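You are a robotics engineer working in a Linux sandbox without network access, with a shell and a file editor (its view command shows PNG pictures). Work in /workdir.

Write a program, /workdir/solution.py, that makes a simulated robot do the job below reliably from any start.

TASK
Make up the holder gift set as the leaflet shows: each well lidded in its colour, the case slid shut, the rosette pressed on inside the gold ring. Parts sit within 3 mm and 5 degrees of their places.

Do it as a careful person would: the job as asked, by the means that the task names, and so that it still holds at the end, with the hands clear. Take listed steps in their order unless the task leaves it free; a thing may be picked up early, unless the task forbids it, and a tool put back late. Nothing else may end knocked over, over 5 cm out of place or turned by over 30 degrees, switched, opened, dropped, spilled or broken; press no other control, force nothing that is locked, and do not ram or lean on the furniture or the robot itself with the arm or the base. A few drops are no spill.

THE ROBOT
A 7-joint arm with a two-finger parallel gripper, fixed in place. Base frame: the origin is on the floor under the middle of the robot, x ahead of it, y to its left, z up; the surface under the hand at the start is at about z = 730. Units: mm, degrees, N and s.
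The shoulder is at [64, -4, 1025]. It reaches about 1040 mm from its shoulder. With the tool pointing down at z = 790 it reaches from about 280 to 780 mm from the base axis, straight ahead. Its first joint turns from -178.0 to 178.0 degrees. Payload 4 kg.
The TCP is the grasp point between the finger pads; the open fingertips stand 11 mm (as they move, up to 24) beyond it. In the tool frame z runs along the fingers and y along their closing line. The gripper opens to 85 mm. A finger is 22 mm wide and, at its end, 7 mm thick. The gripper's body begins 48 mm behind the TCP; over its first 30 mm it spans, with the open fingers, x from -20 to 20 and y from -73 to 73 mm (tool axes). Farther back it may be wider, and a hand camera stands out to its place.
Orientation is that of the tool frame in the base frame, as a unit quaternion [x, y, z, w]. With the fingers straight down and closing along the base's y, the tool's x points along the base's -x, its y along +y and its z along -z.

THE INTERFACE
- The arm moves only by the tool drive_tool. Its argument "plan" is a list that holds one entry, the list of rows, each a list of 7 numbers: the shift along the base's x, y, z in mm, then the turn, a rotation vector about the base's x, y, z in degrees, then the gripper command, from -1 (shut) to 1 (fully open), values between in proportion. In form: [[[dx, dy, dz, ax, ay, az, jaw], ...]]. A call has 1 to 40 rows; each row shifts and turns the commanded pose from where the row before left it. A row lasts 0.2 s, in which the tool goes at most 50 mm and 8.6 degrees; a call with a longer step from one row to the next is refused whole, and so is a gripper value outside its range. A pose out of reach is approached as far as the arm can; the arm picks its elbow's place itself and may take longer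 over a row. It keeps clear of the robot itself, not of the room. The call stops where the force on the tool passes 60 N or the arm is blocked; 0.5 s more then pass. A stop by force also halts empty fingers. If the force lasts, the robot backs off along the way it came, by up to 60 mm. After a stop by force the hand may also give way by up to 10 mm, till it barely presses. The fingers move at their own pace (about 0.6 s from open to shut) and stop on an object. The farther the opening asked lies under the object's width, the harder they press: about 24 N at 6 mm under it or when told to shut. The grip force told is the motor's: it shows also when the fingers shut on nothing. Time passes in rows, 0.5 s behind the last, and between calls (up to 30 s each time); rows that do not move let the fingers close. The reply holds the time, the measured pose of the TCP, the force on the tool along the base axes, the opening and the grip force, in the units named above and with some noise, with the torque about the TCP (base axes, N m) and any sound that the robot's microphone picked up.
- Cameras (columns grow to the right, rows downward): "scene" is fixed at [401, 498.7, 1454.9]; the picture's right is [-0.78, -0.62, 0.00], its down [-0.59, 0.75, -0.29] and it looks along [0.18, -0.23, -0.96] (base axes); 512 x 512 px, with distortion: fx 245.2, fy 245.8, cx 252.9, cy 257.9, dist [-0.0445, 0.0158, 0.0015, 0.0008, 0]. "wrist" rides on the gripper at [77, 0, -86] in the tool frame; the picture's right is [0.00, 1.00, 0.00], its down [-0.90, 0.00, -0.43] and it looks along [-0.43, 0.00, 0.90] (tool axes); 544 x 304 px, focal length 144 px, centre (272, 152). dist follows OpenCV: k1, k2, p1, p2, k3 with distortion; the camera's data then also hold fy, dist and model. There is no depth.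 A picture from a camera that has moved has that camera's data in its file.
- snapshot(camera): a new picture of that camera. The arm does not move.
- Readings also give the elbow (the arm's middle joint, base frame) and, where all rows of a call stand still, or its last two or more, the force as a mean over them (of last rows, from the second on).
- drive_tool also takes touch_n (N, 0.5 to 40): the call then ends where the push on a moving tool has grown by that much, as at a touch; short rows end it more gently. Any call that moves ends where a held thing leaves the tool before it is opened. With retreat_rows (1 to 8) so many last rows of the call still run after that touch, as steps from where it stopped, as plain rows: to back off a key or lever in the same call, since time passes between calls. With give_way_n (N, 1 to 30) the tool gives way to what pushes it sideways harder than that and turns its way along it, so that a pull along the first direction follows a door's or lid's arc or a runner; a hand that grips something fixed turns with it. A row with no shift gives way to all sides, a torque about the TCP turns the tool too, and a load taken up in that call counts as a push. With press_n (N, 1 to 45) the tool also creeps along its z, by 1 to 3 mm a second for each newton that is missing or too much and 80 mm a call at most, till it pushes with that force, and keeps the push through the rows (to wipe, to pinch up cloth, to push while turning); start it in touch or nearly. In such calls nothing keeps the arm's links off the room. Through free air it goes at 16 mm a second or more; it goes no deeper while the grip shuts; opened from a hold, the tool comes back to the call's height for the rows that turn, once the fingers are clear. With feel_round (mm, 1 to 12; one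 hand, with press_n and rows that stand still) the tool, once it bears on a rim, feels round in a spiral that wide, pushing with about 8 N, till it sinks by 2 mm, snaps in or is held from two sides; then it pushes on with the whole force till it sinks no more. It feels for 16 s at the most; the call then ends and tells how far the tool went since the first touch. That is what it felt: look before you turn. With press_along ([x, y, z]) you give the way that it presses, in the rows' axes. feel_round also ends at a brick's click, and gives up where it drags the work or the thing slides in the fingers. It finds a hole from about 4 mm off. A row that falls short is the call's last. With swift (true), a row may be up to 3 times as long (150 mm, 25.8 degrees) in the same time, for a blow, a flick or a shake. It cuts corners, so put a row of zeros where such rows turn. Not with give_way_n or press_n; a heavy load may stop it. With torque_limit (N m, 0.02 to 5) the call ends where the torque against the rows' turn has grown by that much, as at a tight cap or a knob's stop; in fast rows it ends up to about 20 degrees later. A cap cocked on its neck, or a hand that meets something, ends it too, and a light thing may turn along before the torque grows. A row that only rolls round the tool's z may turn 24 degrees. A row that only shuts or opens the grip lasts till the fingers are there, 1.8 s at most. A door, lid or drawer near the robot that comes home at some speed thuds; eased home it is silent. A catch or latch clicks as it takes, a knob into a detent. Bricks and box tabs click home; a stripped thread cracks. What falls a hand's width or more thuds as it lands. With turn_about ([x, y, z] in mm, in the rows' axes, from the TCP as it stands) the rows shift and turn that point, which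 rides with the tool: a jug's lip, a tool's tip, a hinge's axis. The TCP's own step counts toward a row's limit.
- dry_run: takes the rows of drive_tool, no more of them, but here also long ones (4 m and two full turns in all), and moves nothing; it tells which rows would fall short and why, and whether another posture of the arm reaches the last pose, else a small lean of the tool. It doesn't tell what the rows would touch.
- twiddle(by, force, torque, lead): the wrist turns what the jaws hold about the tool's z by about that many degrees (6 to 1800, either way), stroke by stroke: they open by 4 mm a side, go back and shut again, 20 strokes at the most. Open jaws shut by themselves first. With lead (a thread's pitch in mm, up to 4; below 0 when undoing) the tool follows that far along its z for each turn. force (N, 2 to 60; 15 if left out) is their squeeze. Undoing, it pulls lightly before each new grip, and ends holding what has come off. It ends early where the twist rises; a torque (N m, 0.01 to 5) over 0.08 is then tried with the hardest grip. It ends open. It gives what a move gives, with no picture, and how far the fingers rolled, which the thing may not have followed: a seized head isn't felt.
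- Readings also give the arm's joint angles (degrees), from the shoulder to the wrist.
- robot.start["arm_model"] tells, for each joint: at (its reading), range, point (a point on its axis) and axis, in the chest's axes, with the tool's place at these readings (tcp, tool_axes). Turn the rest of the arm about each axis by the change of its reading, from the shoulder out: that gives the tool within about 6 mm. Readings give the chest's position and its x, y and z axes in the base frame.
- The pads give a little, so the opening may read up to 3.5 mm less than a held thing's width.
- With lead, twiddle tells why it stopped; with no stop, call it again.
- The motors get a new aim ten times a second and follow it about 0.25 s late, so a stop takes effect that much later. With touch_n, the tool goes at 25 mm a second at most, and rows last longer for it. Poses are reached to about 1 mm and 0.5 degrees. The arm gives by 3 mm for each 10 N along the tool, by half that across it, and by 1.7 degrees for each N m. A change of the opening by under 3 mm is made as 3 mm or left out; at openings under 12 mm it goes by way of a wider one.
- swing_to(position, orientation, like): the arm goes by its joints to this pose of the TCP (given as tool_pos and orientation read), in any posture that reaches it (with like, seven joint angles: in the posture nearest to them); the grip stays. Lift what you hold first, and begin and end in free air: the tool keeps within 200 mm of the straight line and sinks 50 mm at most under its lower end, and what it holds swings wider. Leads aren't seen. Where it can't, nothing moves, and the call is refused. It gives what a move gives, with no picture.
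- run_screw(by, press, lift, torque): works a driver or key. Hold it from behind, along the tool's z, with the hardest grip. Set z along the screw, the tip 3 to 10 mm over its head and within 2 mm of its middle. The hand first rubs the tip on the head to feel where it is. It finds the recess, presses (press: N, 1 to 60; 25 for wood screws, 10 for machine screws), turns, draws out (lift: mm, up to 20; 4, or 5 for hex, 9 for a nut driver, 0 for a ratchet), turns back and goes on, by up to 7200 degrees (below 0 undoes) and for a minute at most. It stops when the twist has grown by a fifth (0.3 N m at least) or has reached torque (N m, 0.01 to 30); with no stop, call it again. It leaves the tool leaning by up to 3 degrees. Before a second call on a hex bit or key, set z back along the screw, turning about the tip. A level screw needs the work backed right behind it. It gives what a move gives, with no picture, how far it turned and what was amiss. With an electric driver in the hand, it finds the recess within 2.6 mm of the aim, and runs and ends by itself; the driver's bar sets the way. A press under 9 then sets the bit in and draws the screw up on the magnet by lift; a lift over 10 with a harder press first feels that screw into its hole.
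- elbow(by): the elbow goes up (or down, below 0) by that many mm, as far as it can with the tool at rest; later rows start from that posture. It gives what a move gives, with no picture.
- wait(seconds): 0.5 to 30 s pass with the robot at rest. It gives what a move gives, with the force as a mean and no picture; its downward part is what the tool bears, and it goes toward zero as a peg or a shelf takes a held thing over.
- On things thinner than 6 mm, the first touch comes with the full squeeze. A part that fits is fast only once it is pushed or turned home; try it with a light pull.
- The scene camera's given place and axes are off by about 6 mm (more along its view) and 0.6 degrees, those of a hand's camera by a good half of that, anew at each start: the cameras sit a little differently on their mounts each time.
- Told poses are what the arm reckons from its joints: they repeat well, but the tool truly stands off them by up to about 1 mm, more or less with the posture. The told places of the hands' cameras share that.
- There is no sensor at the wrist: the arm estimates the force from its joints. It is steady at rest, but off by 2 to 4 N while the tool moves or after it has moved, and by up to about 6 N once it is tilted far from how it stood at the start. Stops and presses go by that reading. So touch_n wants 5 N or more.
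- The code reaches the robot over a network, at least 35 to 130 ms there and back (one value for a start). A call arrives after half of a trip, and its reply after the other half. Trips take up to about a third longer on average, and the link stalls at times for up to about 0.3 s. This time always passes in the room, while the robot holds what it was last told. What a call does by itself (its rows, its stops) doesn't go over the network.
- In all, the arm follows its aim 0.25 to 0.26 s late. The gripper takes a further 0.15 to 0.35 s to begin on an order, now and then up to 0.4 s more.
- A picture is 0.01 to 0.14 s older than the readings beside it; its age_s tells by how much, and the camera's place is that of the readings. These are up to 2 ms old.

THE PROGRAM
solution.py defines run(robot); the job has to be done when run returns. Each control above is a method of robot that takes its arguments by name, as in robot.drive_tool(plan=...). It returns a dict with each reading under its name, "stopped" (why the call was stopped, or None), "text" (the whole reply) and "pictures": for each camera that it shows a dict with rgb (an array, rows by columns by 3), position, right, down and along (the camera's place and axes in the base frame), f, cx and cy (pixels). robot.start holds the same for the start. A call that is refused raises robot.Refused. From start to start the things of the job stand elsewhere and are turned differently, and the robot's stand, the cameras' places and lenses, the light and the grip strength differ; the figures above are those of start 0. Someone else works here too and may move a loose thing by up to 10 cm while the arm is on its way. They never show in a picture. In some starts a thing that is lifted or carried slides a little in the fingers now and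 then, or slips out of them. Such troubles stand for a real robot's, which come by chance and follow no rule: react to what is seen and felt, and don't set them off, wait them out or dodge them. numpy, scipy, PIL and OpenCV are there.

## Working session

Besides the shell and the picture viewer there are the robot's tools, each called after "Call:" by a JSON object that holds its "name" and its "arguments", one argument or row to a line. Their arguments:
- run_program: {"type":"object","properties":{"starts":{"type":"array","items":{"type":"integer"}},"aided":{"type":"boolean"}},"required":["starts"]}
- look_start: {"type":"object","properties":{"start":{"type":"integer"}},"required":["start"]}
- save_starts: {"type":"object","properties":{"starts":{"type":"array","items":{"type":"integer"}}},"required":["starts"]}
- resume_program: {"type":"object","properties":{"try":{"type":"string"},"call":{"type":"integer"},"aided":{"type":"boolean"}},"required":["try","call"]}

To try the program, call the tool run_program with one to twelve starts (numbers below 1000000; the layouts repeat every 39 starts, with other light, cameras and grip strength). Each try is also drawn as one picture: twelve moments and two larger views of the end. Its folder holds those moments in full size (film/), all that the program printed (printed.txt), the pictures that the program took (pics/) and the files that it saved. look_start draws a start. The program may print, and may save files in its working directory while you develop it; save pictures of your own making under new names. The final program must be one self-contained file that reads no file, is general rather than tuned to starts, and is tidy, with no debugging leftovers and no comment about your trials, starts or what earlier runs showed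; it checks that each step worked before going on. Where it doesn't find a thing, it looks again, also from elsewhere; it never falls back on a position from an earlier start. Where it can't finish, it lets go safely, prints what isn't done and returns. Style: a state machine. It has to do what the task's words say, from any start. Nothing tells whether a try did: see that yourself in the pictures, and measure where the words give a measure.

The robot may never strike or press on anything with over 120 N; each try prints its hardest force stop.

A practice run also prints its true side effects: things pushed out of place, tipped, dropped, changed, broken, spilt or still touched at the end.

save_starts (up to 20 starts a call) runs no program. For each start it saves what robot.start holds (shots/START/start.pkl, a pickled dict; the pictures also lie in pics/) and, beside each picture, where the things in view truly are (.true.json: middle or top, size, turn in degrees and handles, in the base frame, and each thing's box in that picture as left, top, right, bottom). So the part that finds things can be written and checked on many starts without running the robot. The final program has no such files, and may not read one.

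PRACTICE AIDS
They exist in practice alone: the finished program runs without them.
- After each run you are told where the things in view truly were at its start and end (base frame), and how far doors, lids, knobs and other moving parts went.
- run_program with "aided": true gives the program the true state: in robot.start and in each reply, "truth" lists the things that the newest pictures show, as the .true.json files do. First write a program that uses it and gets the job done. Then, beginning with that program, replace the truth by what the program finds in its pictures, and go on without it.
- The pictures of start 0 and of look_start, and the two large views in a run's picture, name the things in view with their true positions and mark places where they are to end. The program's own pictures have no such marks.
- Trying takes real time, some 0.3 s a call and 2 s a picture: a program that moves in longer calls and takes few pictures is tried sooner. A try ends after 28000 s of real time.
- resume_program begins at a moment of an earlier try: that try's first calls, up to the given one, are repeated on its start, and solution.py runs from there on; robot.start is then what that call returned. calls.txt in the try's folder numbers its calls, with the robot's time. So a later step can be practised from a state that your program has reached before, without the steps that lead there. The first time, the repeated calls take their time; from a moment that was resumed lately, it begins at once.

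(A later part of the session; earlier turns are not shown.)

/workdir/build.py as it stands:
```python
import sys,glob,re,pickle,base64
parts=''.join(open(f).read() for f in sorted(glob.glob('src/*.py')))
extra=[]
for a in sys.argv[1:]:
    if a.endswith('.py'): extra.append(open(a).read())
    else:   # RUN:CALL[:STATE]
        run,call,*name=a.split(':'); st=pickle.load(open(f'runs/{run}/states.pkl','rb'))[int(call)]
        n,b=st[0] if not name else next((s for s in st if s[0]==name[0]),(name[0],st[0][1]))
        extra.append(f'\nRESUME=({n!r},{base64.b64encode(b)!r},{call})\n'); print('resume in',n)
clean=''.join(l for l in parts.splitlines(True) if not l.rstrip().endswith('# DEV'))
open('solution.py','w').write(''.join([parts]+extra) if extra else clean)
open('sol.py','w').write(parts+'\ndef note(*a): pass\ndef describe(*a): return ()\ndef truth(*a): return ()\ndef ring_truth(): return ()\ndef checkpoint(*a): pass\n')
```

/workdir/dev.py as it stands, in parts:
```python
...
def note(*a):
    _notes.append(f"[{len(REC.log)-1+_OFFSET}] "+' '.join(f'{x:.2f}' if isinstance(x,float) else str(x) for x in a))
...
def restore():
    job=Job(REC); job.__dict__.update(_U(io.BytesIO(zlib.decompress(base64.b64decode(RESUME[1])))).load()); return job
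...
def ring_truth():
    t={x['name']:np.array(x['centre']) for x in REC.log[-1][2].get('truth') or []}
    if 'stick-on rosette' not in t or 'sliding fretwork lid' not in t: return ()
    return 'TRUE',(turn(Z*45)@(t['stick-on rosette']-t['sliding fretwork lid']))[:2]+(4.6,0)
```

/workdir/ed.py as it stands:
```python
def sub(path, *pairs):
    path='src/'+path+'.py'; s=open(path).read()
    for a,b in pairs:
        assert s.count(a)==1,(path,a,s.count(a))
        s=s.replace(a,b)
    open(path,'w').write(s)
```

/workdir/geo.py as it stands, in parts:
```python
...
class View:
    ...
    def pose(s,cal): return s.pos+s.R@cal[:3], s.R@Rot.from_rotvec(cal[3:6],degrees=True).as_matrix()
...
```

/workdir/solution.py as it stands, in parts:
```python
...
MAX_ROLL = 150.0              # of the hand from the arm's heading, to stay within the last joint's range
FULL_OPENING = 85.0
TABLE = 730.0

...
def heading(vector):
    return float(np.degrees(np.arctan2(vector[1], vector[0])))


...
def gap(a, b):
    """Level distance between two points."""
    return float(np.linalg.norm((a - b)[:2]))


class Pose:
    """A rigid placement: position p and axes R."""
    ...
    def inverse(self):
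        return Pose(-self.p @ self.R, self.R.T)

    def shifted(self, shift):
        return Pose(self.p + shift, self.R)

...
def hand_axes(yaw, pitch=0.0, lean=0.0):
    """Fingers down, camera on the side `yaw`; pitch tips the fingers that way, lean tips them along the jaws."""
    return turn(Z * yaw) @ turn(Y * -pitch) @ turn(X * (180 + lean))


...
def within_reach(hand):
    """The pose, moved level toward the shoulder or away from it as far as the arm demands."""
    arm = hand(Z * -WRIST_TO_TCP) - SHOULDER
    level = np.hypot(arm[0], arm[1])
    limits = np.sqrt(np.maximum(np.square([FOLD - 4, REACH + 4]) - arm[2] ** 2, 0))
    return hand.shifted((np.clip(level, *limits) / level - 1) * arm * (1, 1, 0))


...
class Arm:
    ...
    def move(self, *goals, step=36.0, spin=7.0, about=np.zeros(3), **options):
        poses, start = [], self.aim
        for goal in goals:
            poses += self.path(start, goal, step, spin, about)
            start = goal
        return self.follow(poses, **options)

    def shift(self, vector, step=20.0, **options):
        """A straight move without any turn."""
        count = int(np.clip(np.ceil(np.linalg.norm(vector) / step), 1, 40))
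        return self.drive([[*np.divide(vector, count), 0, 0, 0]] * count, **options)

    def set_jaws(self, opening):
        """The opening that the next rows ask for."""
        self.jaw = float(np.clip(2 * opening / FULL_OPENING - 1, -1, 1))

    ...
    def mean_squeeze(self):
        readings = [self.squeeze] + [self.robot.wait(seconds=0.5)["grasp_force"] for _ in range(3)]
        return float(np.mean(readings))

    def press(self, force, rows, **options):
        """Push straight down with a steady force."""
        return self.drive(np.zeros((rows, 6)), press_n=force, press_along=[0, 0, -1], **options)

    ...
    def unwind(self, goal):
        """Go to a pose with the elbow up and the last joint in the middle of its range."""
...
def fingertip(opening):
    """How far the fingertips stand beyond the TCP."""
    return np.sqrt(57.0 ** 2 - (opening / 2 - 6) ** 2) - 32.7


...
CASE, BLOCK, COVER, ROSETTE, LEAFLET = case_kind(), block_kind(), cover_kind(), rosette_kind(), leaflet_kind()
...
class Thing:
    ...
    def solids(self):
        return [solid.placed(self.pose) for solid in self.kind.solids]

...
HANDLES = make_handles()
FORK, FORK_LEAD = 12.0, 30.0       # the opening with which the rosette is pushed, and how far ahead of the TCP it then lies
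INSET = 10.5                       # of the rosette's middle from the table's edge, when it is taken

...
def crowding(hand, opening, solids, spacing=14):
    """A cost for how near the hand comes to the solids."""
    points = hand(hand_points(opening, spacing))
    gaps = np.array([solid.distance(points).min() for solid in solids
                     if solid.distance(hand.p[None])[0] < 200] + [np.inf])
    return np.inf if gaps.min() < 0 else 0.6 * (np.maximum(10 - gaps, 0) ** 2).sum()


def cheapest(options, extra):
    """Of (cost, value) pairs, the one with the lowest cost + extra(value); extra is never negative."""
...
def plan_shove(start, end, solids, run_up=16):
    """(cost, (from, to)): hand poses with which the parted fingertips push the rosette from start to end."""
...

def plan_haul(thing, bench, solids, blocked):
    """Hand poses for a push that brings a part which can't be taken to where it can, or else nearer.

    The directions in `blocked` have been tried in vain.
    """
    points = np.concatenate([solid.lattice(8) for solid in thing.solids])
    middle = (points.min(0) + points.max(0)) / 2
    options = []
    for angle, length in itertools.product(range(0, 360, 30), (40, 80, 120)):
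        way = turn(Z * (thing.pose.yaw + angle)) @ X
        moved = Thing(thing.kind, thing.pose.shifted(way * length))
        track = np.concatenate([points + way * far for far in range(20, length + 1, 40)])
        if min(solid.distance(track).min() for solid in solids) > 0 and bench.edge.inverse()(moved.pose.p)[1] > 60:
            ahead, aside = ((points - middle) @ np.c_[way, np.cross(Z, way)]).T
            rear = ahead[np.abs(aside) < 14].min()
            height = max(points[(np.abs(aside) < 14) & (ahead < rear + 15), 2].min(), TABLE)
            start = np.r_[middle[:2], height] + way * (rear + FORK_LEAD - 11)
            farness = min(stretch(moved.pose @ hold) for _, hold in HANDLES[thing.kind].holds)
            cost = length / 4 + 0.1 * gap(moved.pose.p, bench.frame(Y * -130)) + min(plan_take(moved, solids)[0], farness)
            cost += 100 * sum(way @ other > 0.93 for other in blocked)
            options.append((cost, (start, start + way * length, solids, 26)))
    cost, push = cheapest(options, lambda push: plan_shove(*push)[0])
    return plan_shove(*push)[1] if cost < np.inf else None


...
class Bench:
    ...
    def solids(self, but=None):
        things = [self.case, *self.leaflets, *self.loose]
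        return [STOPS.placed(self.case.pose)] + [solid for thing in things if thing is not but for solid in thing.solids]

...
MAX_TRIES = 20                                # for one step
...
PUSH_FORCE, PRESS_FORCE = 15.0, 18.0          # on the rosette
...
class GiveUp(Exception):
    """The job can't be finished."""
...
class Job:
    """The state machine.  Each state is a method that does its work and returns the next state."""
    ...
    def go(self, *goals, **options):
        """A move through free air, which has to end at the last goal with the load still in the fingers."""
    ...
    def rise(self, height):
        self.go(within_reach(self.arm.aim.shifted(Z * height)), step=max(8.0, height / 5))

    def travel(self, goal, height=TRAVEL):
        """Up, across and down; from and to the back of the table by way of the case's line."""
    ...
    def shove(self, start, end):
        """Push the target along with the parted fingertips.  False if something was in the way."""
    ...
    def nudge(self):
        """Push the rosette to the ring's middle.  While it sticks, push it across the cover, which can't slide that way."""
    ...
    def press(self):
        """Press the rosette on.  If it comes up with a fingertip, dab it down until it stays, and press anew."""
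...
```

```bash
cd /workdir
grep -n "nudges\|def nudge" src/*.py; sed -n '/def judge_rosette/,/def press/p' src/h_job.py; sed -n '/def note/,/def drive/p;/def unwind/,$p' src/c_arm.py; sed -n '/    def go/,/def ferry/p' src/h_job.py; grep -n "run_up" src/*.py; cat ed.py
```

```text
src/b_geom.py:49:    def nudged(self, step):
src/h_job.py:64:        self.nudges = []              # where the rosette lay on the cover before each push
src/h_job.py:764:        if miss > (2.8 if self.pressed else 2.4) and len(self.nudges) < 8:
src/h_job.py:773:    def nudge(self):
src/h_job.py:776:        loose = bool(self.nudges) and gap(self.nudges[-1], at) > 2 and not self.pressed
src/h_job.py:777:        self.nudges.append(at)
    def judge_rosette(self, view):
        """The state that the rosette's place on the cover calls for."""
        cover = self.step.base.result
        spot = rosette_on_cover(view, cover)
        if spot is None:
            return self.choose
        self.target = Thing(ROSETTE, cover.pose @ Pose(spot))
        miss = np.linalg.norm(spot)
        note("  ring", spot, self.pressed, *truth(self.target), *ring_truth())  # DEV
        if miss > (2.8 if self.pressed else 2.4) and len(self.nudges) < 8:
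            return self.nudge
        if not self.pressed:
            return self.press
        if miss > 3:
            raise GiveUp("the rosette is off the ring's middle")
        self.step.result = self.target
        return self.choose

    def nudge(self):
        """Push the rosette to the ring's middle.  While it sticks, push it across the cover, which can't slide that way."""
        ring, at = self.step.base.result.pose, self.target.pose.p
        loose = bool(self.nudges) and gap(self.nudges[-1], at) > 2 and not self.pressed
        self.nudges.append(at)
        end = ring.p if loose else at + ring.R[:, 1] * np.copysign(7, ring.R[:, 1] @ (ring.p - at))
        hands = plan_shove(at, end, self.bench.solids(), 5)[1]
        if hands is None:
            raise GiveUp("the rosette lies where it can't be pushed into the ring")
        self.shove(*hands)
        self.pressed = False
        return self.check_top

    def press(self):
    def note(self, reply):
        self.aim = self.pose = Pose(reply["tool_pos"], Rotation.from_quat(reply["orientation"]).as_matrix())
        self.opening, self.squeeze = reply["gripper_width"], reply["grasp_force"]
        self.force = np.array(reply["wrist_force"])
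        return not reply["stopped"]

    def drive(self, rows, **options):
    def unwind(self, goal):
        """Go to a pose with the elbow up and the last joint in the middle of its range."""
        posture = [bearing(goal.p), 25.0, 0.0, 85.0, 0.0, 70.0, 0.0]
        try:
            self.note(self.robot.swing_to(position=goal.p.tolist(), like=posture,
                                          orientation=Rotation.from_matrix(goal.R).as_quat().tolist()))
        except self.robot.Refused:
            self.move(goal)
    def go(self, *goals, **options):
        """A move through free air, which has to end at the last goal with the load still in the fingers."""
        for _ in range(3):
            arrived = self.arm.move(*goals, **options)
            self.check_grip()
            if arrived:
                return
            goals = goals[int(np.argmin([np.linalg.norm(goal.p - self.arm.pose.p) for goal in goals])):]
        raise GiveUp("the arm is blocked")

    def rise(self, height):
        self.go(within_reach(self.arm.aim.shifted(Z * height)), step=max(8.0, height / 5))

    def travel(self, goal, height=TRAVEL):
        """Up, across and down; from and to the back of the table by way of the case's line."""
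        def lifted(pose):
            return within_reach(pose.shifted(Z * max(height - pose.p[2], 0)))

        def drawn_in(pose, limit):
            return pose.shifted(-frame.R[:, 1] * max(frame.inverse()(pose.p)[1] - limit, 0))

        frame, ends = self.bench.frame, [lifted(self.arm.aim), lifted(goal)]
        between = [drawn_in(end, 20) for end in ends] if gap(ends[0].p, ends[1].p) > 80 else []
        way = [ends[0], *between, ends[1]]
        way = [pose for pose, last in zip(way, [self.arm.aim] + way) if np.abs(pose.p - last.p).max() > 2 or pose.yaw != last.yaw]
        self.go(*way, goal)

    def ferry(self, goal):
    def goals(self):
        """The poses at which the carried part may arrive."""
        kind, place = self.step.kind, self.place_of(self.step)
        if kind is COVER:
            return [self.bench.case.pose @ MOUTH]
        if kind is ROSETTE:       # tipped about its middle, so that its far rim meets the cover before the lower fingertip does
            return [place @ flat(0, 0, 0, yaw) @ Pose((0, -2.4, 2.8), turn(X * -11)) for yaw in (0, 180)]
        if self.step is self.steps[0]:       # tipped, so that the fingers clear the end wall
            place = place @ Pose(Z * 1.6, turn(X * 4))
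        return [place @ flat(0, 0, 0, yaw) for yaw in range(0, 360, kind.period or 15)]

    def plan(self, thing):
        solids, goals = self.solids(thing), self.goals()

        def onward(hold):
            return DETOUR if leans(hold) and thing.kind is not ROSETTE else min(plan_put(thing.kind, hold, goals, solids)[0], DETOUR)

        return plan_take(thing, solids, onward)

    def case_shift(self, views, blockers):
        """How the case shows in these views, relative to where it is known to be."""
        known = self.bench.case
        seen = refine(known, views, (1.5, 1.5, 0.7, 0, 0, 0.4), (3, 2, 2), blockers)
        note("  case", seen.score, *describe(known.pose, known.pose, seen.pose))  # DEV
        return seen.pose @ known.pose.inverse() if seen.score > 0.3 else Pose()

    def held(self, view):
        """The part as it lies in the fingers, which may have squared it up or let it slide."""
        kind = self.step.kind
        pads = view.hand @ Pose(Z * (fingertip(self.handle.width) - 6))
        known = pads.inverse() @ view.hand @ self.hold.inverse()
        upright = known.R[:, 2]
        squared = np.cross(Y, upright) * np.degrees(np.arcsin(upright[1])) / np.hypot(upright[0], upright[2])
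        changes = [Pose()] + [Pose(known.R[:, 2] * -sag, turn(Y * swing) @ turn(squared)) for sag, swing in SLIPS]
        best = Thing(kind, pads @ known, 0.0)
        for number, change in enumerate(changes):
            if number > 1 and (best.score > GOOD_HOLD[kind] or not kind.period):
                break
            part = Thing(kind, pads @ change @ known)
            if kind is COVER:
                part = refine(part, [view], (2, 0.7, 2, 3, 3, 1.5), (7, 5, 4), outline=COVER.face, pivot=pads)
                part = refine(part, [view], (3, 0.7, 2, 1.5, 4, 1.5), (3, 2, 2, 1.5), pivot=pads)
            elif kind is BLOCK:
                part = refine(part, [view], (3, 0.7, 2, 1.5, 4, 1.5), (5, 4, 3, 2, 2), pivot=pads)
            else:
                part = refine(part, [view], (3, 0.5, 0, 0, 0, 0), (5, 4, 3, 2, 2), outline=kind.in_hand, pivot=pads)
            if part.score > max(best.score + 0.03, 0.6 * GOOD_HOLD[kind]):
                best = part
        note("  held", kind.name, best.score, number, *describe(pads, pads @ known, best.pose), self.arm.opening, *truth(best))  # DEV
        self.hold = best.pose.inverse() @ view.hand
        return best

    # ---- states: getting to know the table

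    def find_case(self):
        arm = self.arm
        self.rise(max(0, 1040 - arm.pose.p[2]))
        middle = float(np.clip(bearing(np.array(self.robot.start["tool_pos"])), 25, 45))
        for sweep in self.sweeps:
            arm.unwind(Pose(SHOULDER + turn(Z * (middle + sweep)) @ (470, 0, 0), hand_axes(middle + sweep, 15)))
            view = self.look()
            case = find_case(view)
            if case:
                self.eye.grey = view.grey
                self.bench = Bench(case)
                return self.calibrate
        raise GiveUp("the case is not to be seen")

    def calibrate(self):
        frame, views = self.bench.frame, []
        for spot, yaw, pitch in (((0, -70, 190), 90, 20), ((-40, -50, 140), 10, 0), ((50, -70, 150), 170, 0), ((0, -40, 125), 90, 12)):
            self.travel(within_reach(frame @ Pose(spot, hand_axes(yaw, pitch))), TABLE + 125)
            views.append(self.look())
        case, mount = max((calibrate(self.bench.case.turned(yaw), views) for yaw in (0, 180)), key=lambda fit: fit[0].score)
        note("case", case.pose.p.round(2).tolist(), case.pose.yaw, case.score, mount.round(3).tolist(), *truth(case))  # DEV
        if case.score < 0.45:
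            return self.find_case
        self.eye.mount, self.bench = mount, Bench(case)
        rim = case.pose([(x, y, CASE_SIZE[2]) for x in range(-110, 111, 10) for y in (-60, 60)])
        self.eye.case_hue = np.median(shades(views[0].colours(rim))[0])
        return self.survey

    def survey(self):
        self.arm.set_jaws(FULL_OPENING)
        views = [self.look_from(x, y, 370, 24) for x, y in LOOKOUTS[:3]]
        self.bench.chart(views)
        for view in views:
            self.bench.update(view, view.camera.p, 330, self.wanted())
        note("edge", self.bench.frame.inverse()(self.bench.edge.p)[1], [(t.kind.name, *self.bench.frame.inverse()(t.pose.p)[:2].round().tolist()) for t in self.bench.loose + self.bench.leaflets])  # DEV
        return self.choose

    def choose(self):
        step = next((step for step in self.steps if not step.result), None)
        if step is None:
            return self.finish
        fresh, self.step = step is not self.step, step
        if fresh and step.kind is COVER:
            return self.review
        step.attempt()
        self.handle = HANDLES[step.kind]
        things = [thing for thing in self.bench.loose if thing.kind is step.kind]
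        if not things:
            return self.hunt
        if step.kind is ROSETTE:
            self.target = max(things, key=lambda thing: thing.score)
            return self.herd
        self.target = min(things, key=lambda thing: self.plan(thing)[0])
        return self.approach

    def hunt(self):
        """Look for the missing part from one spot after another, the nearest first."""
        here = self.bench.frame.inverse()(self.arm.pose.p)
        self.arm.set_jaws(FULL_OPENING)
        for x, y in sorted(LOOKOUTS, key=lambda spot: gap(here[:2], np.array(spot))):
            view = self.look_from(x, y, 290, 20)
            if any(thing.kind is self.step.kind for thing in self.bench.update(view, view.camera.p, 280, [self.step.kind])):
                return self.choose
        for spot in self.mishaps[::-1] + [self.bench.frame((x, -110, 0)) for x in (0, -250, 250)] if self.step.kind in SKINS else ():
            if self.find_stray(spot):
                return self.rescue
        raise GiveUp(f"no {self.step.kind.name} is to be seen")

    def recover(self):
        """The part has slipped out: see where it has come to lie."""
        lost = self.arm.pose @ self.hold.inverse()
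        note("  LOST at", self.bench.frame.inverse()(lost.p))  # DEV
        self.let_go()
        self.arm.set_jaws(FULL_OPENING)
        view = self.look_at(lost.p, 260)
        note("  lies", *truth(Thing(self.step.kind, lost)))  # DEV
        self.bench.update(view, lost.p, 200, self.wanted())
        if self.step.kind in SKINS:
            self.mishaps.append(lost.p)
            return self.inspect if gap(lost.p, self.place_of(self.step).p) < 25 else self.examine
        return self.check_top if self.bench.bulk[0].distance(table_at(lost.p).p[None])[0] < 130 else self.choose

    # ---- states: taking a part

    def sight_target(self, view):
        """Find the target and its neighbours again.  Gives how far the target has moved."""
        kind, old = self.step.kind, self.target
        found = [thing for thing in self.bench.update(view, old.pose.p, 130, self.wanted() - {COVER} | {kind}) if thing.kind is kind]
        if not found:
            self.bench.forget(old)
            self.mishaps.append(old.pose.p)
            return np.inf
        seen = self.target = min(found, key=lambda thing: gap(thing.pose.p, old.pose.p))
        if kind is BLOCK and abs(wrap(seen.pose.yaw - old.pose.yaw)) > 90:
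            seen.pose = seen.turned(180).pose
        note("  seen", kind.name, seen.score, self.bench.frame.inverse()(seen.pose.p), *truth(seen))  # DEV
        turned = 0 if kind is ROSETTE else abs(wrap(seen.pose.yaw - old.pose.yaw))
        return max(gap(seen.pose.p, old.pose.p), 1.5 * turned)

    def approach(self):
        kind = self.step.kind
        cost, self.hold = self.plan(self.target)
        if self.hold is None:
            return self.haul
        self.arm.set_jaws(self.handle.gape)
        self.travel(within_reach(self.target.pose @ self.hold @ Pose(Z * -70)))
        note(self.step.name, "cost", cost, "tip", 180 - self.hold.tilt, "lean", float(np.degrees(np.arcsin(self.hold.R[2, 1]))), "roll", roll_of(self.arm.pose))  # DEV
        moved = self.sight_target(self.look())
        if moved == np.inf and kind in SKINS:
            return self.examine
        if moved > 10 or access(self.target.pose @ self.hold, kind, self.solids(self.target)) == np.inf:
            return self.choose
        return self.grasp

    def haul(self):
        """Push a part that is out of reach or hemmed in to a better spot."""
        self.arm.set_jaws(60)
        if self.sight_target(self.look_at(self.target.pose.p, 230)) > 10:
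            return self.choose
        hands = plan_haul(self.target, self.bench, self.solids(self.target), self.blocked)
        if hands is None:
            raise GiveUp(f"the {self.step.kind.name} lies where the fingers can't get at it")
        if not self.shove(*hands):
            self.blocked.append((hands[1].p - hands[0].p) / gap(hands[1].p, hands[0].p))
        self.bench.forget(self.target)
        return self.survey

    def take(self, clear):
        """Go in to the hold, feeling the way over the last `clear` mm, and shut the jaws.  Draws back if they miss."""
        arm, handle = self.arm, self.handle
        hand = self.target.pose @ self.hold
        self.go(within_reach(hand @ Pose(Z * -clear)), step=20)
        arm.move(hand, step=5, touch_n=9)
        miss = np.linalg.norm(arm.pose.p - hand.p)
        note("  down", arm.pose.p - hand.p, arm.force)  # DEV
        if miss < 5:
            self.hold = self.target.pose.inverse() @ arm.pose
            arm.grip(0)
            note("  grip", arm.opening, arm.squeeze, arm.force)  # DEV
            if -3.5 < arm.opening - handle.width < 7:
                self.bench.forget(self.target)
                self.laden = True
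                return True
            arm.grip(handle.gape)
        self.go(within_reach(hand @ Pose(Z * -70)), step=15)
        return False

    def grasp(self):
        if self.take(32):
            return self.carry
        self.sight_target(self.look())
        return self.choose

    def carry(self):
        kind = self.step.kind
        if kind is COVER:
            self.draw_cover()
        else:
            self.rise(25)
        part = self.held(self.look(1))
        _, self.goal = plan_put(kind, self.hold, self.goals(), self.solids())
        if self.goal is None or leans(self.hold):
< truncated lines 299-426 >
...that hangs askew in a well may be wedged there, and would lift the block: turn it upright first."""
        lid, disc = self.target.pose, Z * PLUG
        wells = [self.place_of(step)(disc) for step in self.steps if step.kind in LIDS.values()]
        if self.step.kind is not BLOCK and 12 < lid.tilt < 55 and min(np.linalg.norm(lid(disc) - well) for well in wells) < 9:
            axis = np.cross(lid.R[:, 2], Z)
            hand = Pose(lid(disc), turn(axis / np.linalg.norm(axis) * lid.tilt) @ lid.R) @ Pose(-disc) @ self.hold
            if crowding(hand, self.handle.width, self.bench.solids()) + strain(hand) < np.inf:
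                self.arm.move(hand, spin=2, about=self.hold.inverse()(disc), touch_n=15)
                note("  uncocked", turn_of(self.arm.pose.R @ hand.R.T), self.arm.force)  # DEV

    def lay(self):
        """Lay the part on the open table, turned as far toward upright as the wrist allows."""
        arm = self.arm
        hand = plan_laying(self.target, self.hold, self.handle, self.bench, self.solids())
        if hand is None:
            raise GiveUp(f"there is no room to lay a fallen {self.step.kind.name} down")
        self.uncock()
        note("  lay", self.bench.frame.inverse()(hand.p), "slope", 180 - hand.tilt, "tilt", (hand @ self.hold.inverse()).tilt)  # DEV
        arm.shift(Z * 25, 5, touch_n=20)
        self.travel(within_reach(hand.shifted(Z * 12)), HIGH_TRAVEL)
        self.lower(14)
        self.laden = False
        arm.grip(self.handle.release)
        self.go(within_reach(arm.aim @ Pose(Z * -35)), step=7)
        self.mishaps.append(hand.p)
        arm.set_jaws(FULL_OPENING)
        self.bench.update(self.look_at(hand.p, 260), hand.p, 200, self.wanted())
        note("  lies", *truth(Thing(self.step.kind, hand)))  # DEV
        return self.examine

    # ---- states: the cover

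    def draw_cover(self):
        """Lift the cover; if it leans on the case, draw it away first."""
        arm, case = self.arm, self.bench.case.pose
        front = self.target.pose([(COVER_ENDS[0], y, 0) for y in (-60, 0, 60)])
        if self.bench.bulk[0].distance(front).min() < 3:
            arm.shift(Z * 4)
            arm.shift(case.R[:, 0] * (CASE_SIZE[0] + 15 - case.inverse()(front)[:, 0].min()), 4, touch_n=15)
        self.rise(max(FERRY - self.target.pose.p[2], 25))

    def insert(self):
        """Feed the cover's front edge into the grooves; if it meets wood, try again a little to the side."""
        arm, case = self.arm, self.bench.case.pose
        front = np.array([COVER_ENDS[0], 0, 0])
        self.held(self.look(1))
        for side, up in ((0, 0), (0, 1.8), (0, -1.8), (2, 0), (-2, 0), (2, 1.8), (-2, 1.8), (2, -1.8), (-2, -1.8), (0, 3.6), (0, -3.6)):
            goal = case @ Pose((0, side, up)) @ MOUTH
            self.go(goal @ self.hold, step=8, spin=2)
            for _ in range(3):
                miss = goal(front) - self.held(self.look(1)).pose(front)
                note("  front", case.R.T @ miss)  # DEV
                if np.abs((case.R.T @ miss)[1:]).max() < 0.7:
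                    break
                arm.shift(miss)
            entered = arm.shift(case.R @ (X * -24), 1.5, touch_n=6)
            note("  entered", entered, arm.force)  # DEV
            self.check_grip()
            if entered:
                return self.slide
            arm.shift(case.R @ (X * 10), 4)
        raise GiveUp("the cover doesn't go into its grooves")

    def slide(self):
        """Run the cover in until the grooves carry it."""
        arm, case = self.arm, self.bench.case.pose
        lip = np.array([LIP[0], 0, 0])
        for _ in range(4):
            at = case.inverse()(self.held(self.look(1)).pose(lip))
            note("  lip", at, arm.force)  # DEV
            arm.shift(case.R @ (0, np.clip(-at[1], -2, 2), np.clip(SHUT.p[2] + 0.5 - at[2], -3, 3)), 1)
            through = arm.shift(case.R @ (X * (LIP[0] + 100 - at[0])), 4, touch_n=10)
            self.check_grip()
            if through:
                break
        self.laden = False
        arm.grip(HANDLES[COVER].release)
        arm.shift(Z * 2)
        return self.shut

    def shut(self):
        """With the jaws open around the lip, push the cover home."""
        arm, case = self.arm, self.bench.case.pose
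        way = case.inverse()((arm.pose @ self.hold.inverse()).p)[0]
        if arm.shift(case.R @ (X * -way), 5, touch_n=10):
            arm.shift(case.R @ (X * -14), 1.5, touch_n=10)
        note("  home", case.inverse()((arm.pose @ self.hold.inverse()).p), arm.force)  # DEV
        arm.shift(case.R @ (X * 5))
        self.rise(30)
        return self.check_top

    def reach_lip(self):
        """Bring the open jaws down around the lip of a cover that isn't quite home."""
        self.step.attempt()
        home = self.bench.case.pose @ SHUT
        _, self.hold = plan_take(self.target, self.bench.solids(self.target), lambda hold: strain(home @ hold))
        if self.hold is None:
            raise GiveUp("the cover's lip is out of reach")
        hand = self.target.pose.shifted(Z * 2) @ self.hold
        self.arm.set_jaws(HANDLES[COVER].release)
        self.travel(within_reach(hand @ Pose(Z * -36)))
        return self.shut if self.arm.move(hand, step=6, touch_n=7) else self.check_top

    def check_top(self):
        """Look from above whether the cover is home and, at the last step, whether the rosette is in the ring."""
        case, sliding = self.bench.case, self.steps[-2]
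        self.arm.set_jaws(60)
        view = self.look_from(0, 0, 210)
        home = self.case_shift([view], Thing(COVER, case.pose @ SHUT).solids) @ case.pose @ SHUT
        cover = match_fretwork(view, Thing(COVER, home @ Pose(X * 60)), 70)
        cover = match_fretwork(view, refine(cover, [view], (4, 1, 1, 0.3, 0.3, 0.5), (4, 3, 2, 2), case.solids), 0)
        off = home.inverse() @ cover.pose
        note("  result", cover.score, off.p, turn_of(off.R), *truth(cover))  # DEV
        sliding.result = None
        if cover.score < 0.4 or np.abs(off.p[1:]).max() > 3:
            return self.choose
        self.bench.loose = [thing for thing in self.bench.loose if thing.kind is not COVER]
        if off.p[0] > 1:
            self.target = cover
            return self.reach_lip
        sliding.result = cover
        return self.choose if self.step is sliding else self.judge_rosette(view)

    # ---- states: the rosette

    def herd(self):
        """Push the rosette one stretch nearer to the table's edge, or go on to take it there."""
        arm, bench = self.arm, self.bench
        arm.set_jaws(60)
        view = self.look_at(self.target.pose.p, 190)
        if self.sight_target(view) > 30:
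            return self.choose
        along, inset, _ = bench.edge.inverse()(self.target.pose.p)
        if inset < 130:
            edge = refine(Thing(EDGE, bench.edge @ Pose(X * along)), [view], (0, 5, 0, 0, 0, 1), (5, 4, 3, 2), self.target.solids)
            note("  edge", edge.score, *describe(bench.edge @ Pose(X * along), bench.edge @ Pose(X * along), edge.pose))  # DEV
            bench.edge = edge.pose if edge.score > 0.5 else bench.edge
            along, inset, _ = bench.edge.inverse()(self.target.pose.p)
        note("  inset", inset)  # DEV
        if inset < INSET + 3:
            self.target.pose = bench.edge @ flat(along, inset + 2, 0)       # the outer pad is to touch first
            self.hold = self.plan(self.target)[1]
            if self.hold:
                return self.pinch
        stuck = self.pushed_from is not None and gap(self.pushed_from, self.target.pose.p) < 2
        self.pushed_from = self.target.pose.p
        hands = plan_herding(self.target, bench, bench.solids(self.target), stuck)
        if hands is None:
            raise GiveUp("the rosette can't be brought to the table's edge")
        self.shove(*hands)
        return self.choose

    def shove(self, start, end):
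        """Push the target along with the parted fingertips.  False if something was in the way."""
        arm = self.arm
        way = (end.p - start.p) / gap(end.p, start.p)
        note("  push", self.bench.frame.R.T @ (end.p - start.p), "tip", 180 - start.tilt)  # DEV
        arm.set_jaws(FORK)
        self.travel(within_reach(start.shifted(Z * 32)), start.p[2] + 75)
        through = arm.move(start, step=5, touch_n=5)
        if through:
            through = arm.shift(end.p - arm.aim.p, min(6, gap(end.p, start.p) / 6), touch_n=PUSH_FORCE)
            note("  pushed", self.bench.frame.R.T @ (arm.pose.p - end.p), self.bench.frame.R.T @ arm.force)  # DEV
            self.target.pose = flat(*(arm.pose(Z * fingertip(FORK)) + way * FORK_LEAD)[:2], self.target.pose.p[2])
            arm.shift(way * -5)
        self.rise(30)
        return through

    def bite(self):
        """Shut the jaws on the rosette.  It is easily crushed, so each bite goes only a little deeper than the last."""
        arm, width = self.arm, self.handle.width
        for asked in np.arange(width + 5, width - 3, -0.4):
            arm.grip(asked + 3.2)
            arm.grip(asked)
            note("  squeeze", float(asked), arm.opening, arm.squeeze)  # DEV
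            if arm.squeeze > 0.4 and arm.mean_squeeze() > 0.8:
                return True
        return False

    def clings(self):
        """Draw the fingers up and apart, and look whether the sticky rosette has come along with one of them."""
        cover = self.step.base.result
        self.rise(22)
        self.arm.grip(72)
        spot = rosette_on_cover(self.look(), cover)
        note("  clings?", spot, *ring_truth())  # DEV
        return spot is None or gap(cover.pose(spot), self.target.pose.p) > 8

    def pinch(self):
        """Take the overhanging rosette."""
        arm, handle = self.arm, self.handle
        hand = self.target.pose @ self.hold
        arm.set_jaws(handle.gape)
        self.travel(hand @ Pose(Z * -36), TABLE + 90)
        self.ease(hand @ Pose(Z * -30))
        if arm.move(hand, step=4, touch_n=5) and self.bite():
            self.hold = self.target.pose.inverse() @ arm.pose
            self.bench.forget(self.target)
            self.laden = True
            return self.stick
        arm.grip(handle.gape)
        self.go(hand @ Pose(Z * -40), step=8)
        return self.choose

    def stick(self):
        """Bring the rosette over the ring, and let it go as its rim meets the cover."""
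        arm, cover = self.arm, self.step.base.result
        self.rise(14)
        self.go(arm.aim.shifted(self.bench.frame.R[:, 1] * 50), step=15)
        _, goal = plan_put(ROSETTE, self.hold, self.goals(), self.bench.solids())
        self.travel(goal.shifted(Z * 20) @ self.hold, TABLE + 115)
        view = self.look(1)
        blockers = self.bench.case.solids + Thing(ROSETTE, view.hand @ self.hold.inverse()).solids
        seen = refine(cover, [view], (2, 2, 0.7, 0.3, 0.3, 0.4), (3, 2, 2), blockers)
        note("  over", seen.score, *describe(cover.pose, cover.pose, seen.pose), *truth(Thing(ROSETTE, view.hand @ self.hold.inverse())))  # DEV
        hand = (goal @ self.hold).shifted((seen.pose.p - cover.pose.p) * (1, 1, 0) * (seen.score > 0.4))
        self.ease(hand.shifted(Z * 4))
        arm.move(hand, step=1.5, touch_n=5)
        note("  touch", arm.pose.p - hand.p, arm.force)  # DEV
        self.target, self.laden, self.pressed = Thing(ROSETTE, cover.pose), False, False
        return self.release

    def release(self):
        """Open the jaws.  While the rim sticks to a pad, work it off: roll it along the pad, bite anew and rub."""
        arm, hand = self.arm, self.arm.aim
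        arm.grip(self.handle.release)
        for _ in range(8):
            if not self.clings():
                break
            arm.grip(self.handle.release)
            arm.move(hand, hand @ Pose(X * 8), hand, step=4, touch_n=7)
            self.bite()
            self.lower(4, 5)
            arm.grip(self.handle.release)
            arm.move(arm.aim @ Pose(X * 4), arm.aim, step=2)
        return self.check_top

    def judge_rosette(self, view):
        """The state that the rosette's place on the cover calls for."""
        cover = self.step.base.result
        spot = rosette_on_cover(view, cover)
        if spot is None:
            return self.choose
        self.target = Thing(ROSETTE, cover.pose @ Pose(spot))
        miss = np.linalg.norm(spot)
        note("  ring", spot, self.pressed, *truth(self.target), *ring_truth())  # DEV
        if miss > (2.8 if self.pressed else 2.4) and len(self.nudges) < 8:
            return self.nudge
        if not self.pressed:
            return self.press
        if miss > 3:
            raise GiveUp("the rosette is off the ring's middle")
        self.step.result = self.target
        return self.choose

    def nudge(self):
        """Push the rosette to the ring's middle.  While it sticks, push it across the cover, which can't slide that way."""
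        ring, at = self.step.base.result.pose, self.target.pose.p
        loose = bool(self.nudges) and gap(self.nudges[-1], at) > 2 and not self.pressed
        self.nudges.append(at)
        end = ring.p if loose else at + ring.R[:, 1] * np.copysign(7, ring.R[:, 1] @ (ring.p - at))
        hands = plan_shove(at, end, self.bench.solids(), 5)[1]
        if hands is None:
            raise GiveUp("the rosette lies where it can't be pushed into the ring")
        self.shove(*hands)
        self.pressed = False
        return self.check_top

    def press(self):
        """Press the rosette on.  If it comes up with a fingertip, dab it down until it stays, and press anew."""
        arm = self.arm
        axes = arm.pose.R
        top = Pose(self.target.pose(Z * ROSETTE_SIZE[1]) + Z * 11 * abs(axes[2, 0]) - axes[:, 2] * fingertip(0), axes)
        self.step.attempt()
        arm.set_jaws(0)
        self.travel(top.shifted(Z * 15), TABLE + 125)
        for force, rows in [(PRESS_FORCE, 20)] + [(8, 6)] * 10:
            self.ease(top.shifted(Z * 3))
            arm.press(force, rows)
            note("  pressed", arm.pose.p - top.p, arm.force)  # DEV
            self.pressed = arm.force[2] > 0.7 * PRESS_FORCE
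            if not self.clings():
                break
            arm.grip(0)
        return self.check_top

    def finish(self):
        """Leave nothing in the fingers, and the hand well above the table."""
        if self.laden:
            self.arm.shift(Z * (TABLE - self.arm.pose.p[2]), 5, touch_n=6)
            self.let_go()
        self.rise(max(0, TABLE + 220 - self.arm.pose.p[2]))


def run(robot):
    Job(robot).run()
src/g_plan.py:191:def plan_shove(start, end, solids, run_up=16):
src/g_plan.py:199:                 for spot, lead in ((start, FORK_LEAD + run_up + abs(pitch) / 4), (end, FORK_LEAD))]
def sub(path, *pairs):
    path='src/'+path+'.py'; s=open(path).read()
    for a,b in pairs:
        assert s.count(a)==1,(path,a,s.count(a))
        s=s.replace(a,b)
    open(path,'w').write(s)
```

```bash
cd /workdir; python3 - <<'EOF'
from ed import sub
sub('c_arm',
('''        self.force = np.array(reply["wrist_force"])
''','''        self.force = np.array(reply["wrist_force"])
        self.flipped = abs(reply["joint angles"][4]) > FLIPPED
'''),
('''"""Go to a pose with the elbow up and the last joint in the middle of its range."""''',
 '''"""Go to a pose with the elbow up and the wrist's joints near the middle of their ranges."""'''))
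sub('a_head',('''FULL_OPENING = 85.0
''','''FLIPPED = 135.0               # of the fifth joint: the wrist has passed its stretched position and turned over
FULL_OPENING = 85.0
'''))
sub('g_plan',
('''def plan_haul(''','''def plan_sweep(start, end, solids):
    """Hand poses with which one pad of the jaws, open around the rosette, pushes it from start to end; or None."""
    way = (end - start) / gap(end, start)
    options = []
    for side, pitch in itertools.product((-90, 90), range(-30, 31, 5)):
        axes = hand_axes(heading(way) + side, pitch)
        tips = Z * (2.5 + 11 * abs(axes[2, 0])) - axes[:, 2] * fingertip(CAGE)
        hands = [Pose(spot + tips, axes) for spot in (start, end + way * CAGE_PLAY, end)]
        options.append((2 * abs(pitch) + sum(map(strain, hands)), hands))
    return cheapest(options, lambda hands: sum(crowding(hand, CAGE, solids) for hand in hands) / 10)[1]


def plan_haul('''),
('''INSET = 10.5 ''','''CAGE, CAGE_PLAY = 48.0, 6.6        # the opening around the rosette on the cover, and the room between it and a pad
INSET = 10.5 '''))
sub('h_job',
('''        self.nudges = []              # where the rosette lay on the cover before each push
''','''        self.nudges = 0
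'''),
('''        if miss > (2.8 if self.pressed else 2.4) and len(self.nudges) < 8:''','''        if miss > (2.6 if self.pressed else 2.1) and self.nudges < MAX_TRIES:'''),
('''        """Push the rosette to the ring's middle.  While it sticks, push it across the cover, which can't slide that way."""
        ring, at = self.step.base.result.pose, self.target.pose.p
        loose = bool(self.nudges) and gap(self.nudges[-1], at) > 2 and not self.pressed
        self.nudges.append(at)
        end = ring.p if loose else at + ring.R[:, 1] * np.copysign(7, ring.R[:, 1] @ (ring.p - at))
        hands = plan_shove(at, end, self.bench.solids(), 5)[1]
        if hands is None:
            raise GiveUp("the rosette lies where it can't be pushed into the ring")
        self.shove(*hands)
        self.pressed = False
        return self.check_top
''','''        """Centre the rosette.  Only a long stroke gets it loose: so first across the cover, which can't slide that way, then back."""
        arm, ring = self.arm, self.step.base.result.pose
        x, y, _ = ring.inverse()(self.target.pose.p)
        self.nudges += 1
        self.pressed = False
        arm.set_jaws(CAGE)
        way = ring([(x, y, 0), (x, np.copysign(11, -y), 0), (0, 0, 0)])
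        for start, end in zip(way, way[1:]):
            hands = plan_sweep(start, end, self.bench.solids())
            if hands is None:
                raise GiveUp("the rosette lies where it can't be pushed into the ring")
            self.travel(hands[0].shifted(Z * 26), hands[0].p[2] + 26)
            through = arm.move(hands[0], step=5, touch_n=5) and arm.shift(hands[1].p - arm.aim.p, 4, touch_n=PUSH_FORCE)
            note("  swept", through, ring.R.T @ (arm.pose.p - hands[1].p), ring.R.T @ arm.force, *ring_truth())  # DEV
            if through:
                arm.move(hands[2])
            self.rise(26)
            if not through:
                break
        return self.check_top
'''),
('''            if arrived:
                return
            goals = goals[''','''            if arrived:
                return
            if self.arm.flipped:
                self.arm.unwind(within_reach(self.arm.pose.shifted(Z * 70)))
            goals = goals['''))
EOF
cat > exp32.py <<'EOF'

def main(robot):
    job=restore(); job.arm.robot=robot
    for k in range(14):
        job.nudges=0
        state=job.nudge()
        while True:
            state=state()
            if state in (job.nudge,job.press): break
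        if k%4==3:
            job.press()()
EOF
python3 build.py dev.py exp32.py 085_start3004:272:nudge; sed -i 's/job=restore(); job.arm.robot=robot/job=restore(); job.arm.robot=robot; job.arm.flipped=False/' solution.py
```

```text
resume in nudge
```

Call:
{"name": "resume_program", "arguments": {
  "try": "085_start3004",
  "call": 272,
  "aided": true
}}

```text
start 3004: the program ran to its end; ended at 804 s after 195 calls; force stops 0; side effects: none; picture: runs/088_start3004/film.png
truly, at the start (base frame, mm): waxed holder block middle [335.0, 411.0, 746.0], turned 48.0 degrees; waxed holder block middle [423.0, 553.0, 746.0], turned -149.0 degrees; waxed holder block middle [365.0, 302.0, 746.0], turned -152.0 degrees; knobbed lid middle [404.0, 210.0, 743.0], turned -68.0 degrees; knobbed lid middle [642.0, 130.0, 743.0], turned -174.0 degrees; knobbed lid middle [528.0, 185.0, 743.0], turned -56.0 degrees; knobbed lid middle [433.0, 450.0, 743.0], turned 154.0 degrees; knobbed lid middle [705.0, 194.0, 743.0], turned 51.0 degrees; knobbed lid middle [520.0, 49.0, 743.0], turned 55.0 degrees; sliding fretwork lid middle [713.0, 10.0, 748.0], turned -136.0 degrees; stick-on rosette middle [164.0, 426.0, 740.0], turned -107.0 degrees; wooden collar middle [136.0, 519.0, 754.0], turned -49.0 degrees; narrow ribbon reel middle [95.0, 560.0, 763.0], turned 130.0 degrees; presentation case middle [561.0, 320.0, 766.0], turned -45.0 degrees; narrow ribbon reel middle [54.0, 601.0, 763.0], turned 130.0 degrees; narrow ribbon reel middle [13.0, 642.0, 763.0], turned 130.0 degrees
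truly, at the end (base frame, mm): waxed holder block middle [512.0, 370.0, 752.0], turned 45.0 degrees; waxed holder block middle [611.0, 271.0, 752.0], turned -135.0 degrees; knobbed lid middle [528.0, 385.0, 775.0], turned -54.0 degrees; knobbed lid middle [497.0, 356.0, 775.0], turned 153.0 degrees; knobbed lid middle [626.0, 286.0, 775.0], turned 66.0 degrees; knobbed lid middle [596.0, 256.0, 775.0], turned 85.0 degrees; sliding fretwork lid middle [565.0, 319.0, 802.0], turned -45.0 degrees; stick-on rosette middle [560.0, 322.0, 806.0], turned 71.0 degrees; presentation case middle [561.0, 322.0, 766.0], turned -45.0 degrees; leaflet middle [803.0, 411.0, 863.0], turned -49.0 degrees
```

```bash
cd /workdir; grep -E 'swept|  ring |STOP' runs/088_*/notes.txt | sed 's/ERR.*tilt 0//; s/  */ /g' | cut -c1-110
```

```text
[275] swept True [-0.1 -0.1 0.7] [ 0.4 -1.2 0. ] TRUE [ 4.6 -12.7]
[280] swept True [-0.4 0.4 0.2] [-0.1 0.3 -0.2] TRUE [-0.3 0.7]
[284] ring [0.5 0. 0. ] False TRUE [-0.3 0.7]
[287] swept True [ 0.2 -0.6 0.9] [1.2 1.5 1. ] TRUE [ 0.4 -11.3]
[292] swept True [ 0.4 -3.6 -0.7] [-0.1 -5.2 3.2] TRUE [ 0.4 -2.8]
[296] ring [ 1. -3. 0.] False TRUE [ 0.4 -2.8]
[299] swept True [-0.2 -2.6 -1. ] [ 0.5 -6.3 1.6] TRUE [0.4 9.9]
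[304] swept True [-0. -0.1 -1. ] [ 0.6 -0.1 1. ] TRUE [-0.3 -2.1]
[308] ring [ 0. -0.5 0. ] False TRUE [-0.3 -0.7]
[311] swept True [-0. 0.2 0.3] [ 0.2 1.1 -0.1] TRUE [ 0.4 11.3]
[316] swept True [ 0.2 -0.1 -0.4] [-0.7 1.1 0.3] TRUE [-0.3 -2.1]
[320] ring [ 0. -1. 0.] False TRUE [-0.3 -2.1]
[329] ring [ 0. -1. 0.] True TRUE [-1.1 -1.4]
[332] swept True [ 0.4 -0.2 -0. ] [ 0.6 -0. -0. ] TRUE [-1.1 8.5]
[337] swept True [ 0.7 -0.1 0.3] [ 0.6 -0.4 1. ] TRUE [-0.3 -0.7]
[341] ring [ 0. -1. 0.] False TRUE [-0.3 -0.7]
[344] swept True [ 0.3 -0.6 -0.4] [-1. 0.4 0.4] TRUE [-0.3 7.8]
[349] swept True [ 0.2 -0.1 -0.2] [-1.4 1.1 1.8] TRUE [-0.3 -4.9]
[353] ring [ 0.5 -4. 0. ] False TRUE [-0.3 -4.9]
[356] swept True [ 0.6 -0.8 -0.1] [ 0.4 -0. -0. ] TRUE [ 0.4 11.3]
[361] swept True [0. 0.7 1. ] [0.6 2.4 1.1] TRUE [-1.1 2.8]
[365] ring [0. 3. 0.] False TRUE [-1.1 2.8]
[368] swept True [ 0.7 0.4 -0.2] [-0.5 -0.2 -0.1] TRUE [ 0.4 -11.3]
[373] swept True [ 0.4 -1.3 -0.4] [ 0.6 -4.2 2.3] TRUE [ 0.4 -4.2]
[377] ring [ 0.5 -3.5 0. ] False TRUE [ 0.4 -4.2]
[386] ring [ 0.5 -3.5 0. ] True TRUE [ 0.4 -4.2]
[389] swept True [ 0.7 -1.1 -0.4] [ 0.2 -1.8 2.5] TRUE [0.4 9.9]
[394] swept True [ 0.4 0.3 -0.4] [-0.4 1. 0.7] TRUE [-0.3 2.1]
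[398] ring [0. 1.5 0. ] False TRUE [-0.3 2.1]
[401] swept True [ 0.9 -1. 0. ] [-1.1 1.6 -0.6] TRUE [ 0.4 -12.7]
[406] swept True [-0.5 -0.1 -1. ] [-0.1 -0.1 2. ] TRUE [0.4 1.4]
[410] ring [0.5 0.5 0. ] False TRUE [0.4 1.4]
[413] swept True [ 0.6 -0.5 0. ] [-0. -0.3 -0.7] TRUE [ 1.1 -12. ]
[418] swept True [-0.4 0.4 -0.4] [ 0.4 0.4 -1.2] TRUE [-1.1 -2.8]
[422] ring [ 0.5 -2. 0. ] False TRUE [-1.1 -2.8]
[425] swept True [-0.3 -2.6 -0.8] [-0.3 -4.5 1.5] TRUE [-0.3 7.8]
[430] swept True [ 0.2 -0.5 -0.1] [-0.7 -0.6 -1. ] TRUE [-1.8 0.7]
[434] ring [-0.5 0.5 0. ] False TRUE [-1.8 0.7]
[443] ring [-0.5 0.5 0. ] True TRUE [-0.3 0.7]
[446] swept True [-0.3 -0.7 0.5] [-0.9 0.5 0.6] TRUE [ -1.8 -12. ]
[451] swept True [-0.1 0.4 0.3] [-0.2 -1.8 -0.6] TRUE [ 0.4 -0. ]
[455] ring [0.5 0. 0. ] False TRUE [ 0.4 -0. ]
[458] swept True [ 0.1 -0.5 -0.3] [1.4 0.1 0.2] TRUE [ 0.4 -11.3]
[463] swept True [-0.7 0.2 -0.6] [-0.3 0.1 0.6] TRUE [-1.1 -1.4]
[467] ring [ 0. -0.5 0. ] False TRUE [-1.1 -1.4]
```

```bash
cd /workdir
python3 build.py; cat >> solution.py <<'EOF'

def run(robot):
    job=Job(robot); arm=job.arm
    print(robot.start["joint angles"],robot.start["tool_pos"],arm.opening,arm.squeeze,arm.flipped)
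    arm.set_jaws(39.6); job.handle=HANDLES[ROSETTE]; job.laden=True
    goal=Pose((597,288,846),arm.pose.R)
    job.go(arm.pose.shifted(Z*(846-arm.pose.p[2])),goal)
    r=robot.wait(seconds=0.5); print(r["joint angles"],r["tool_pos"],arm.opening,arm.mean_squeeze(),arm.flipped)
    robot.snapshot(camera="wrist")
EOF
```

```text
(no output)
```

Call:
{"name": "resume_program", "arguments": {
  "try": "083_start3010",
  "call": 277
}}

```text
start 3010: the program ran to its end; ended at 517 s after 8 calls; force stops 0; side effects: set rosette is still touched; picture: runs/089_start3010/film.png
truly, at the start (base frame, mm): waxed holder block middle [277.0, 317.0, 746.0], turned -106.0 degrees; waxed holder block middle [430.0, 147.0, 746.0], turned -137.0 degrees; waxed holder block middle [411.0, 253.0, 746.0], turned 45.0 degrees; knobbed lid middle [347.0, 527.0, 743.0], turned -18.0 degrees; knobbed lid middle [589.0, 93.0, 743.0], turned 70.0 degrees; knobbed lid middle [528.0, 195.0, 743.0], turned 7.0 degrees; knobbed lid middle [757.0, 110.0, 743.0], turned -71.0 degrees; knobbed lid middle [388.0, 407.0, 743.0], turned 131.0 degrees; knobbed lid middle [482.0, 82.0, 743.0], turned -114.0 degrees; sliding fretwork lid middle [744.0, -60.0, 752.0], turned -51.0 degrees; stick-on rosette middle [538.0, 561.0, 740.0], turned 142.0 degrees; presentation case middle [596.0, 285.0, 766.0], turned -45.0 degrees; wooden collar middle [171.0, 484.0, 754.0], turned -49.0 degrees; narrow ribbon reel middle [130.0, 525.0, 763.0], turned 130.0 degrees; leaflet middle [790.0, 414.0, 863.0], turned -59.0 degrees; narrow ribbon reel middle [89.0, 566.0, 763.0], turned 130.0 degrees
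truly, at the end (base frame, mm): waxed holder block middle [596.0, 286.0, 752.0], turned -135.0 degrees; waxed holder block middle [547.0, 335.0, 752.0], turned 45.0 degrees; knobbed lid middle [563.0, 350.0, 775.0], turned -48.0 degrees; knobbed lid middle [532.0, 321.0, 774.0], turned -56.0 degrees; sliding fretwork lid middle [599.0, 283.0, 802.0], turned -45.0 degrees; stick-on rosette middle [603.0, 294.0, 832.0], turned 175.0 degrees; presentation case middle [595.0, 286.0, 766.0], turned -45.0 degrees; leaflet middle [790.0, 414.0, 863.0], turned -59.0 degrees
[94.2, 36.6, 18.2, 129.7, 124.5, -0.5, -70.0] [178.5, 391.2, 767.1] 40.3 0.9 False
[2.4, 48.4, -40.0, 87.4, 38.0, 39.4, 81.0] [597.4, 287.9, 845.4] 40.3 1.275 False
```

```bash
cd /workdir; tail -14 runs/089_*/calls.txt | tr '\n' ';'; python3 - <<'EOF'
from ed import sub
sub('g_plan',('''for spot in (start, end + way * CAGE_PLAY, end)]''','''for spot in (start, end + way * CAGE_PLAY + Z * 3, end + Z * 3)]'''),('48.0, 6.6 ','48.0, 7.6 '))
EOF
python3 build.py dev.py exp32.py 085_start3004:272:nudge; sed -i 's/job=restore(); job.arm.robot=robot/job=restore(); job.arm.robot=robot; job.arm.flipped=False/' solution.py
```

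```text
272 491.6 s drive_tool;273 492.7 s wait;274 493.8 s wait;275 494.9 s wait;276 495.9 s drive_tool;277 497.6 s drive_tool;278 500.6 s drive_tool;279 508.4 s swing_to;280 512.1 s drive_tool;281 513.2 s wait;282 514.2 s wait;283 515.3 s wait;284 516.4 s wait;285 516.5 s snapshot;resume in nudge
```

Call:
{"name": "resume_program", "arguments": {
  "try": "085_start3004",
  "call": 272,
  "aided": true
}}

```text
start 3004: the program ran to its end; ended at 805 s after 195 calls; force stops 0; side effects: none; picture: runs/090_start3004/film.png
truly, at the start (base frame, mm): waxed holder block middle [335.0, 411.0, 746.0], turned 48.0 degrees; waxed holder block middle [423.0, 553.0, 746.0], turned -149.0 degrees; waxed holder block middle [365.0, 302.0, 746.0], turned -152.0 degrees; knobbed lid middle [404.0, 210.0, 743.0], turned -68.0 degrees; knobbed lid middle [642.0, 130.0, 743.0], turned -174.0 degrees; knobbed lid middle [528.0, 185.0, 743.0], turned -56.0 degrees; knobbed lid middle [433.0, 450.0, 743.0], turned 154.0 degrees; knobbed lid middle [705.0, 194.0, 743.0], turned 51.0 degrees; knobbed lid middle [520.0, 49.0, 743.0], turned 55.0 degrees; sliding fretwork lid middle [713.0, 10.0, 748.0], turned -136.0 degrees; stick-on rosette middle [164.0, 426.0, 740.0], turned -107.0 degrees; wooden collar middle [136.0, 519.0, 754.0], turned -49.0 degrees; narrow ribbon reel middle [95.0, 560.0, 763.0], turned 130.0 degrees; presentation case middle [561.0, 320.0, 766.0], turned -45.0 degrees; narrow ribbon reel middle [54.0, 601.0, 763.0], turned 130.0 degrees; narrow ribbon reel middle [13.0, 642.0, 763.0], turned 130.0 degrees
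truly, at the end (base frame, mm): waxed holder block middle [512.0, 370.0, 752.0], turned 45.0 degrees; waxed holder block middle [611.0, 271.0, 752.0], turned -135.0 degrees; waxed holder block middle [562.0, 321.0, 752.0], turned -135.0 degrees; knobbed lid middle [529.0, 385.0, 775.0], turned -54.0 degrees; knobbed lid middle [497.0, 355.0, 775.0], turned 153.0 degrees; knobbed lid middle [626.0, 285.0, 775.0], turned 66.0 degrees; knobbed lid middle [597.0, 255.0, 775.0], turned 85.0 degrees; sliding fretwork lid middle [566.0, 318.0, 802.0], turned -45.0 degrees; stick-on rosette middle [561.0, 319.0, 806.0], turned 63.0 degrees; presentation case middle [561.0, 321.0, 766.0], turned -45.0 degrees; leaflet middle [803.0, 411.0, 863.0], turned -49.0 degrees
```

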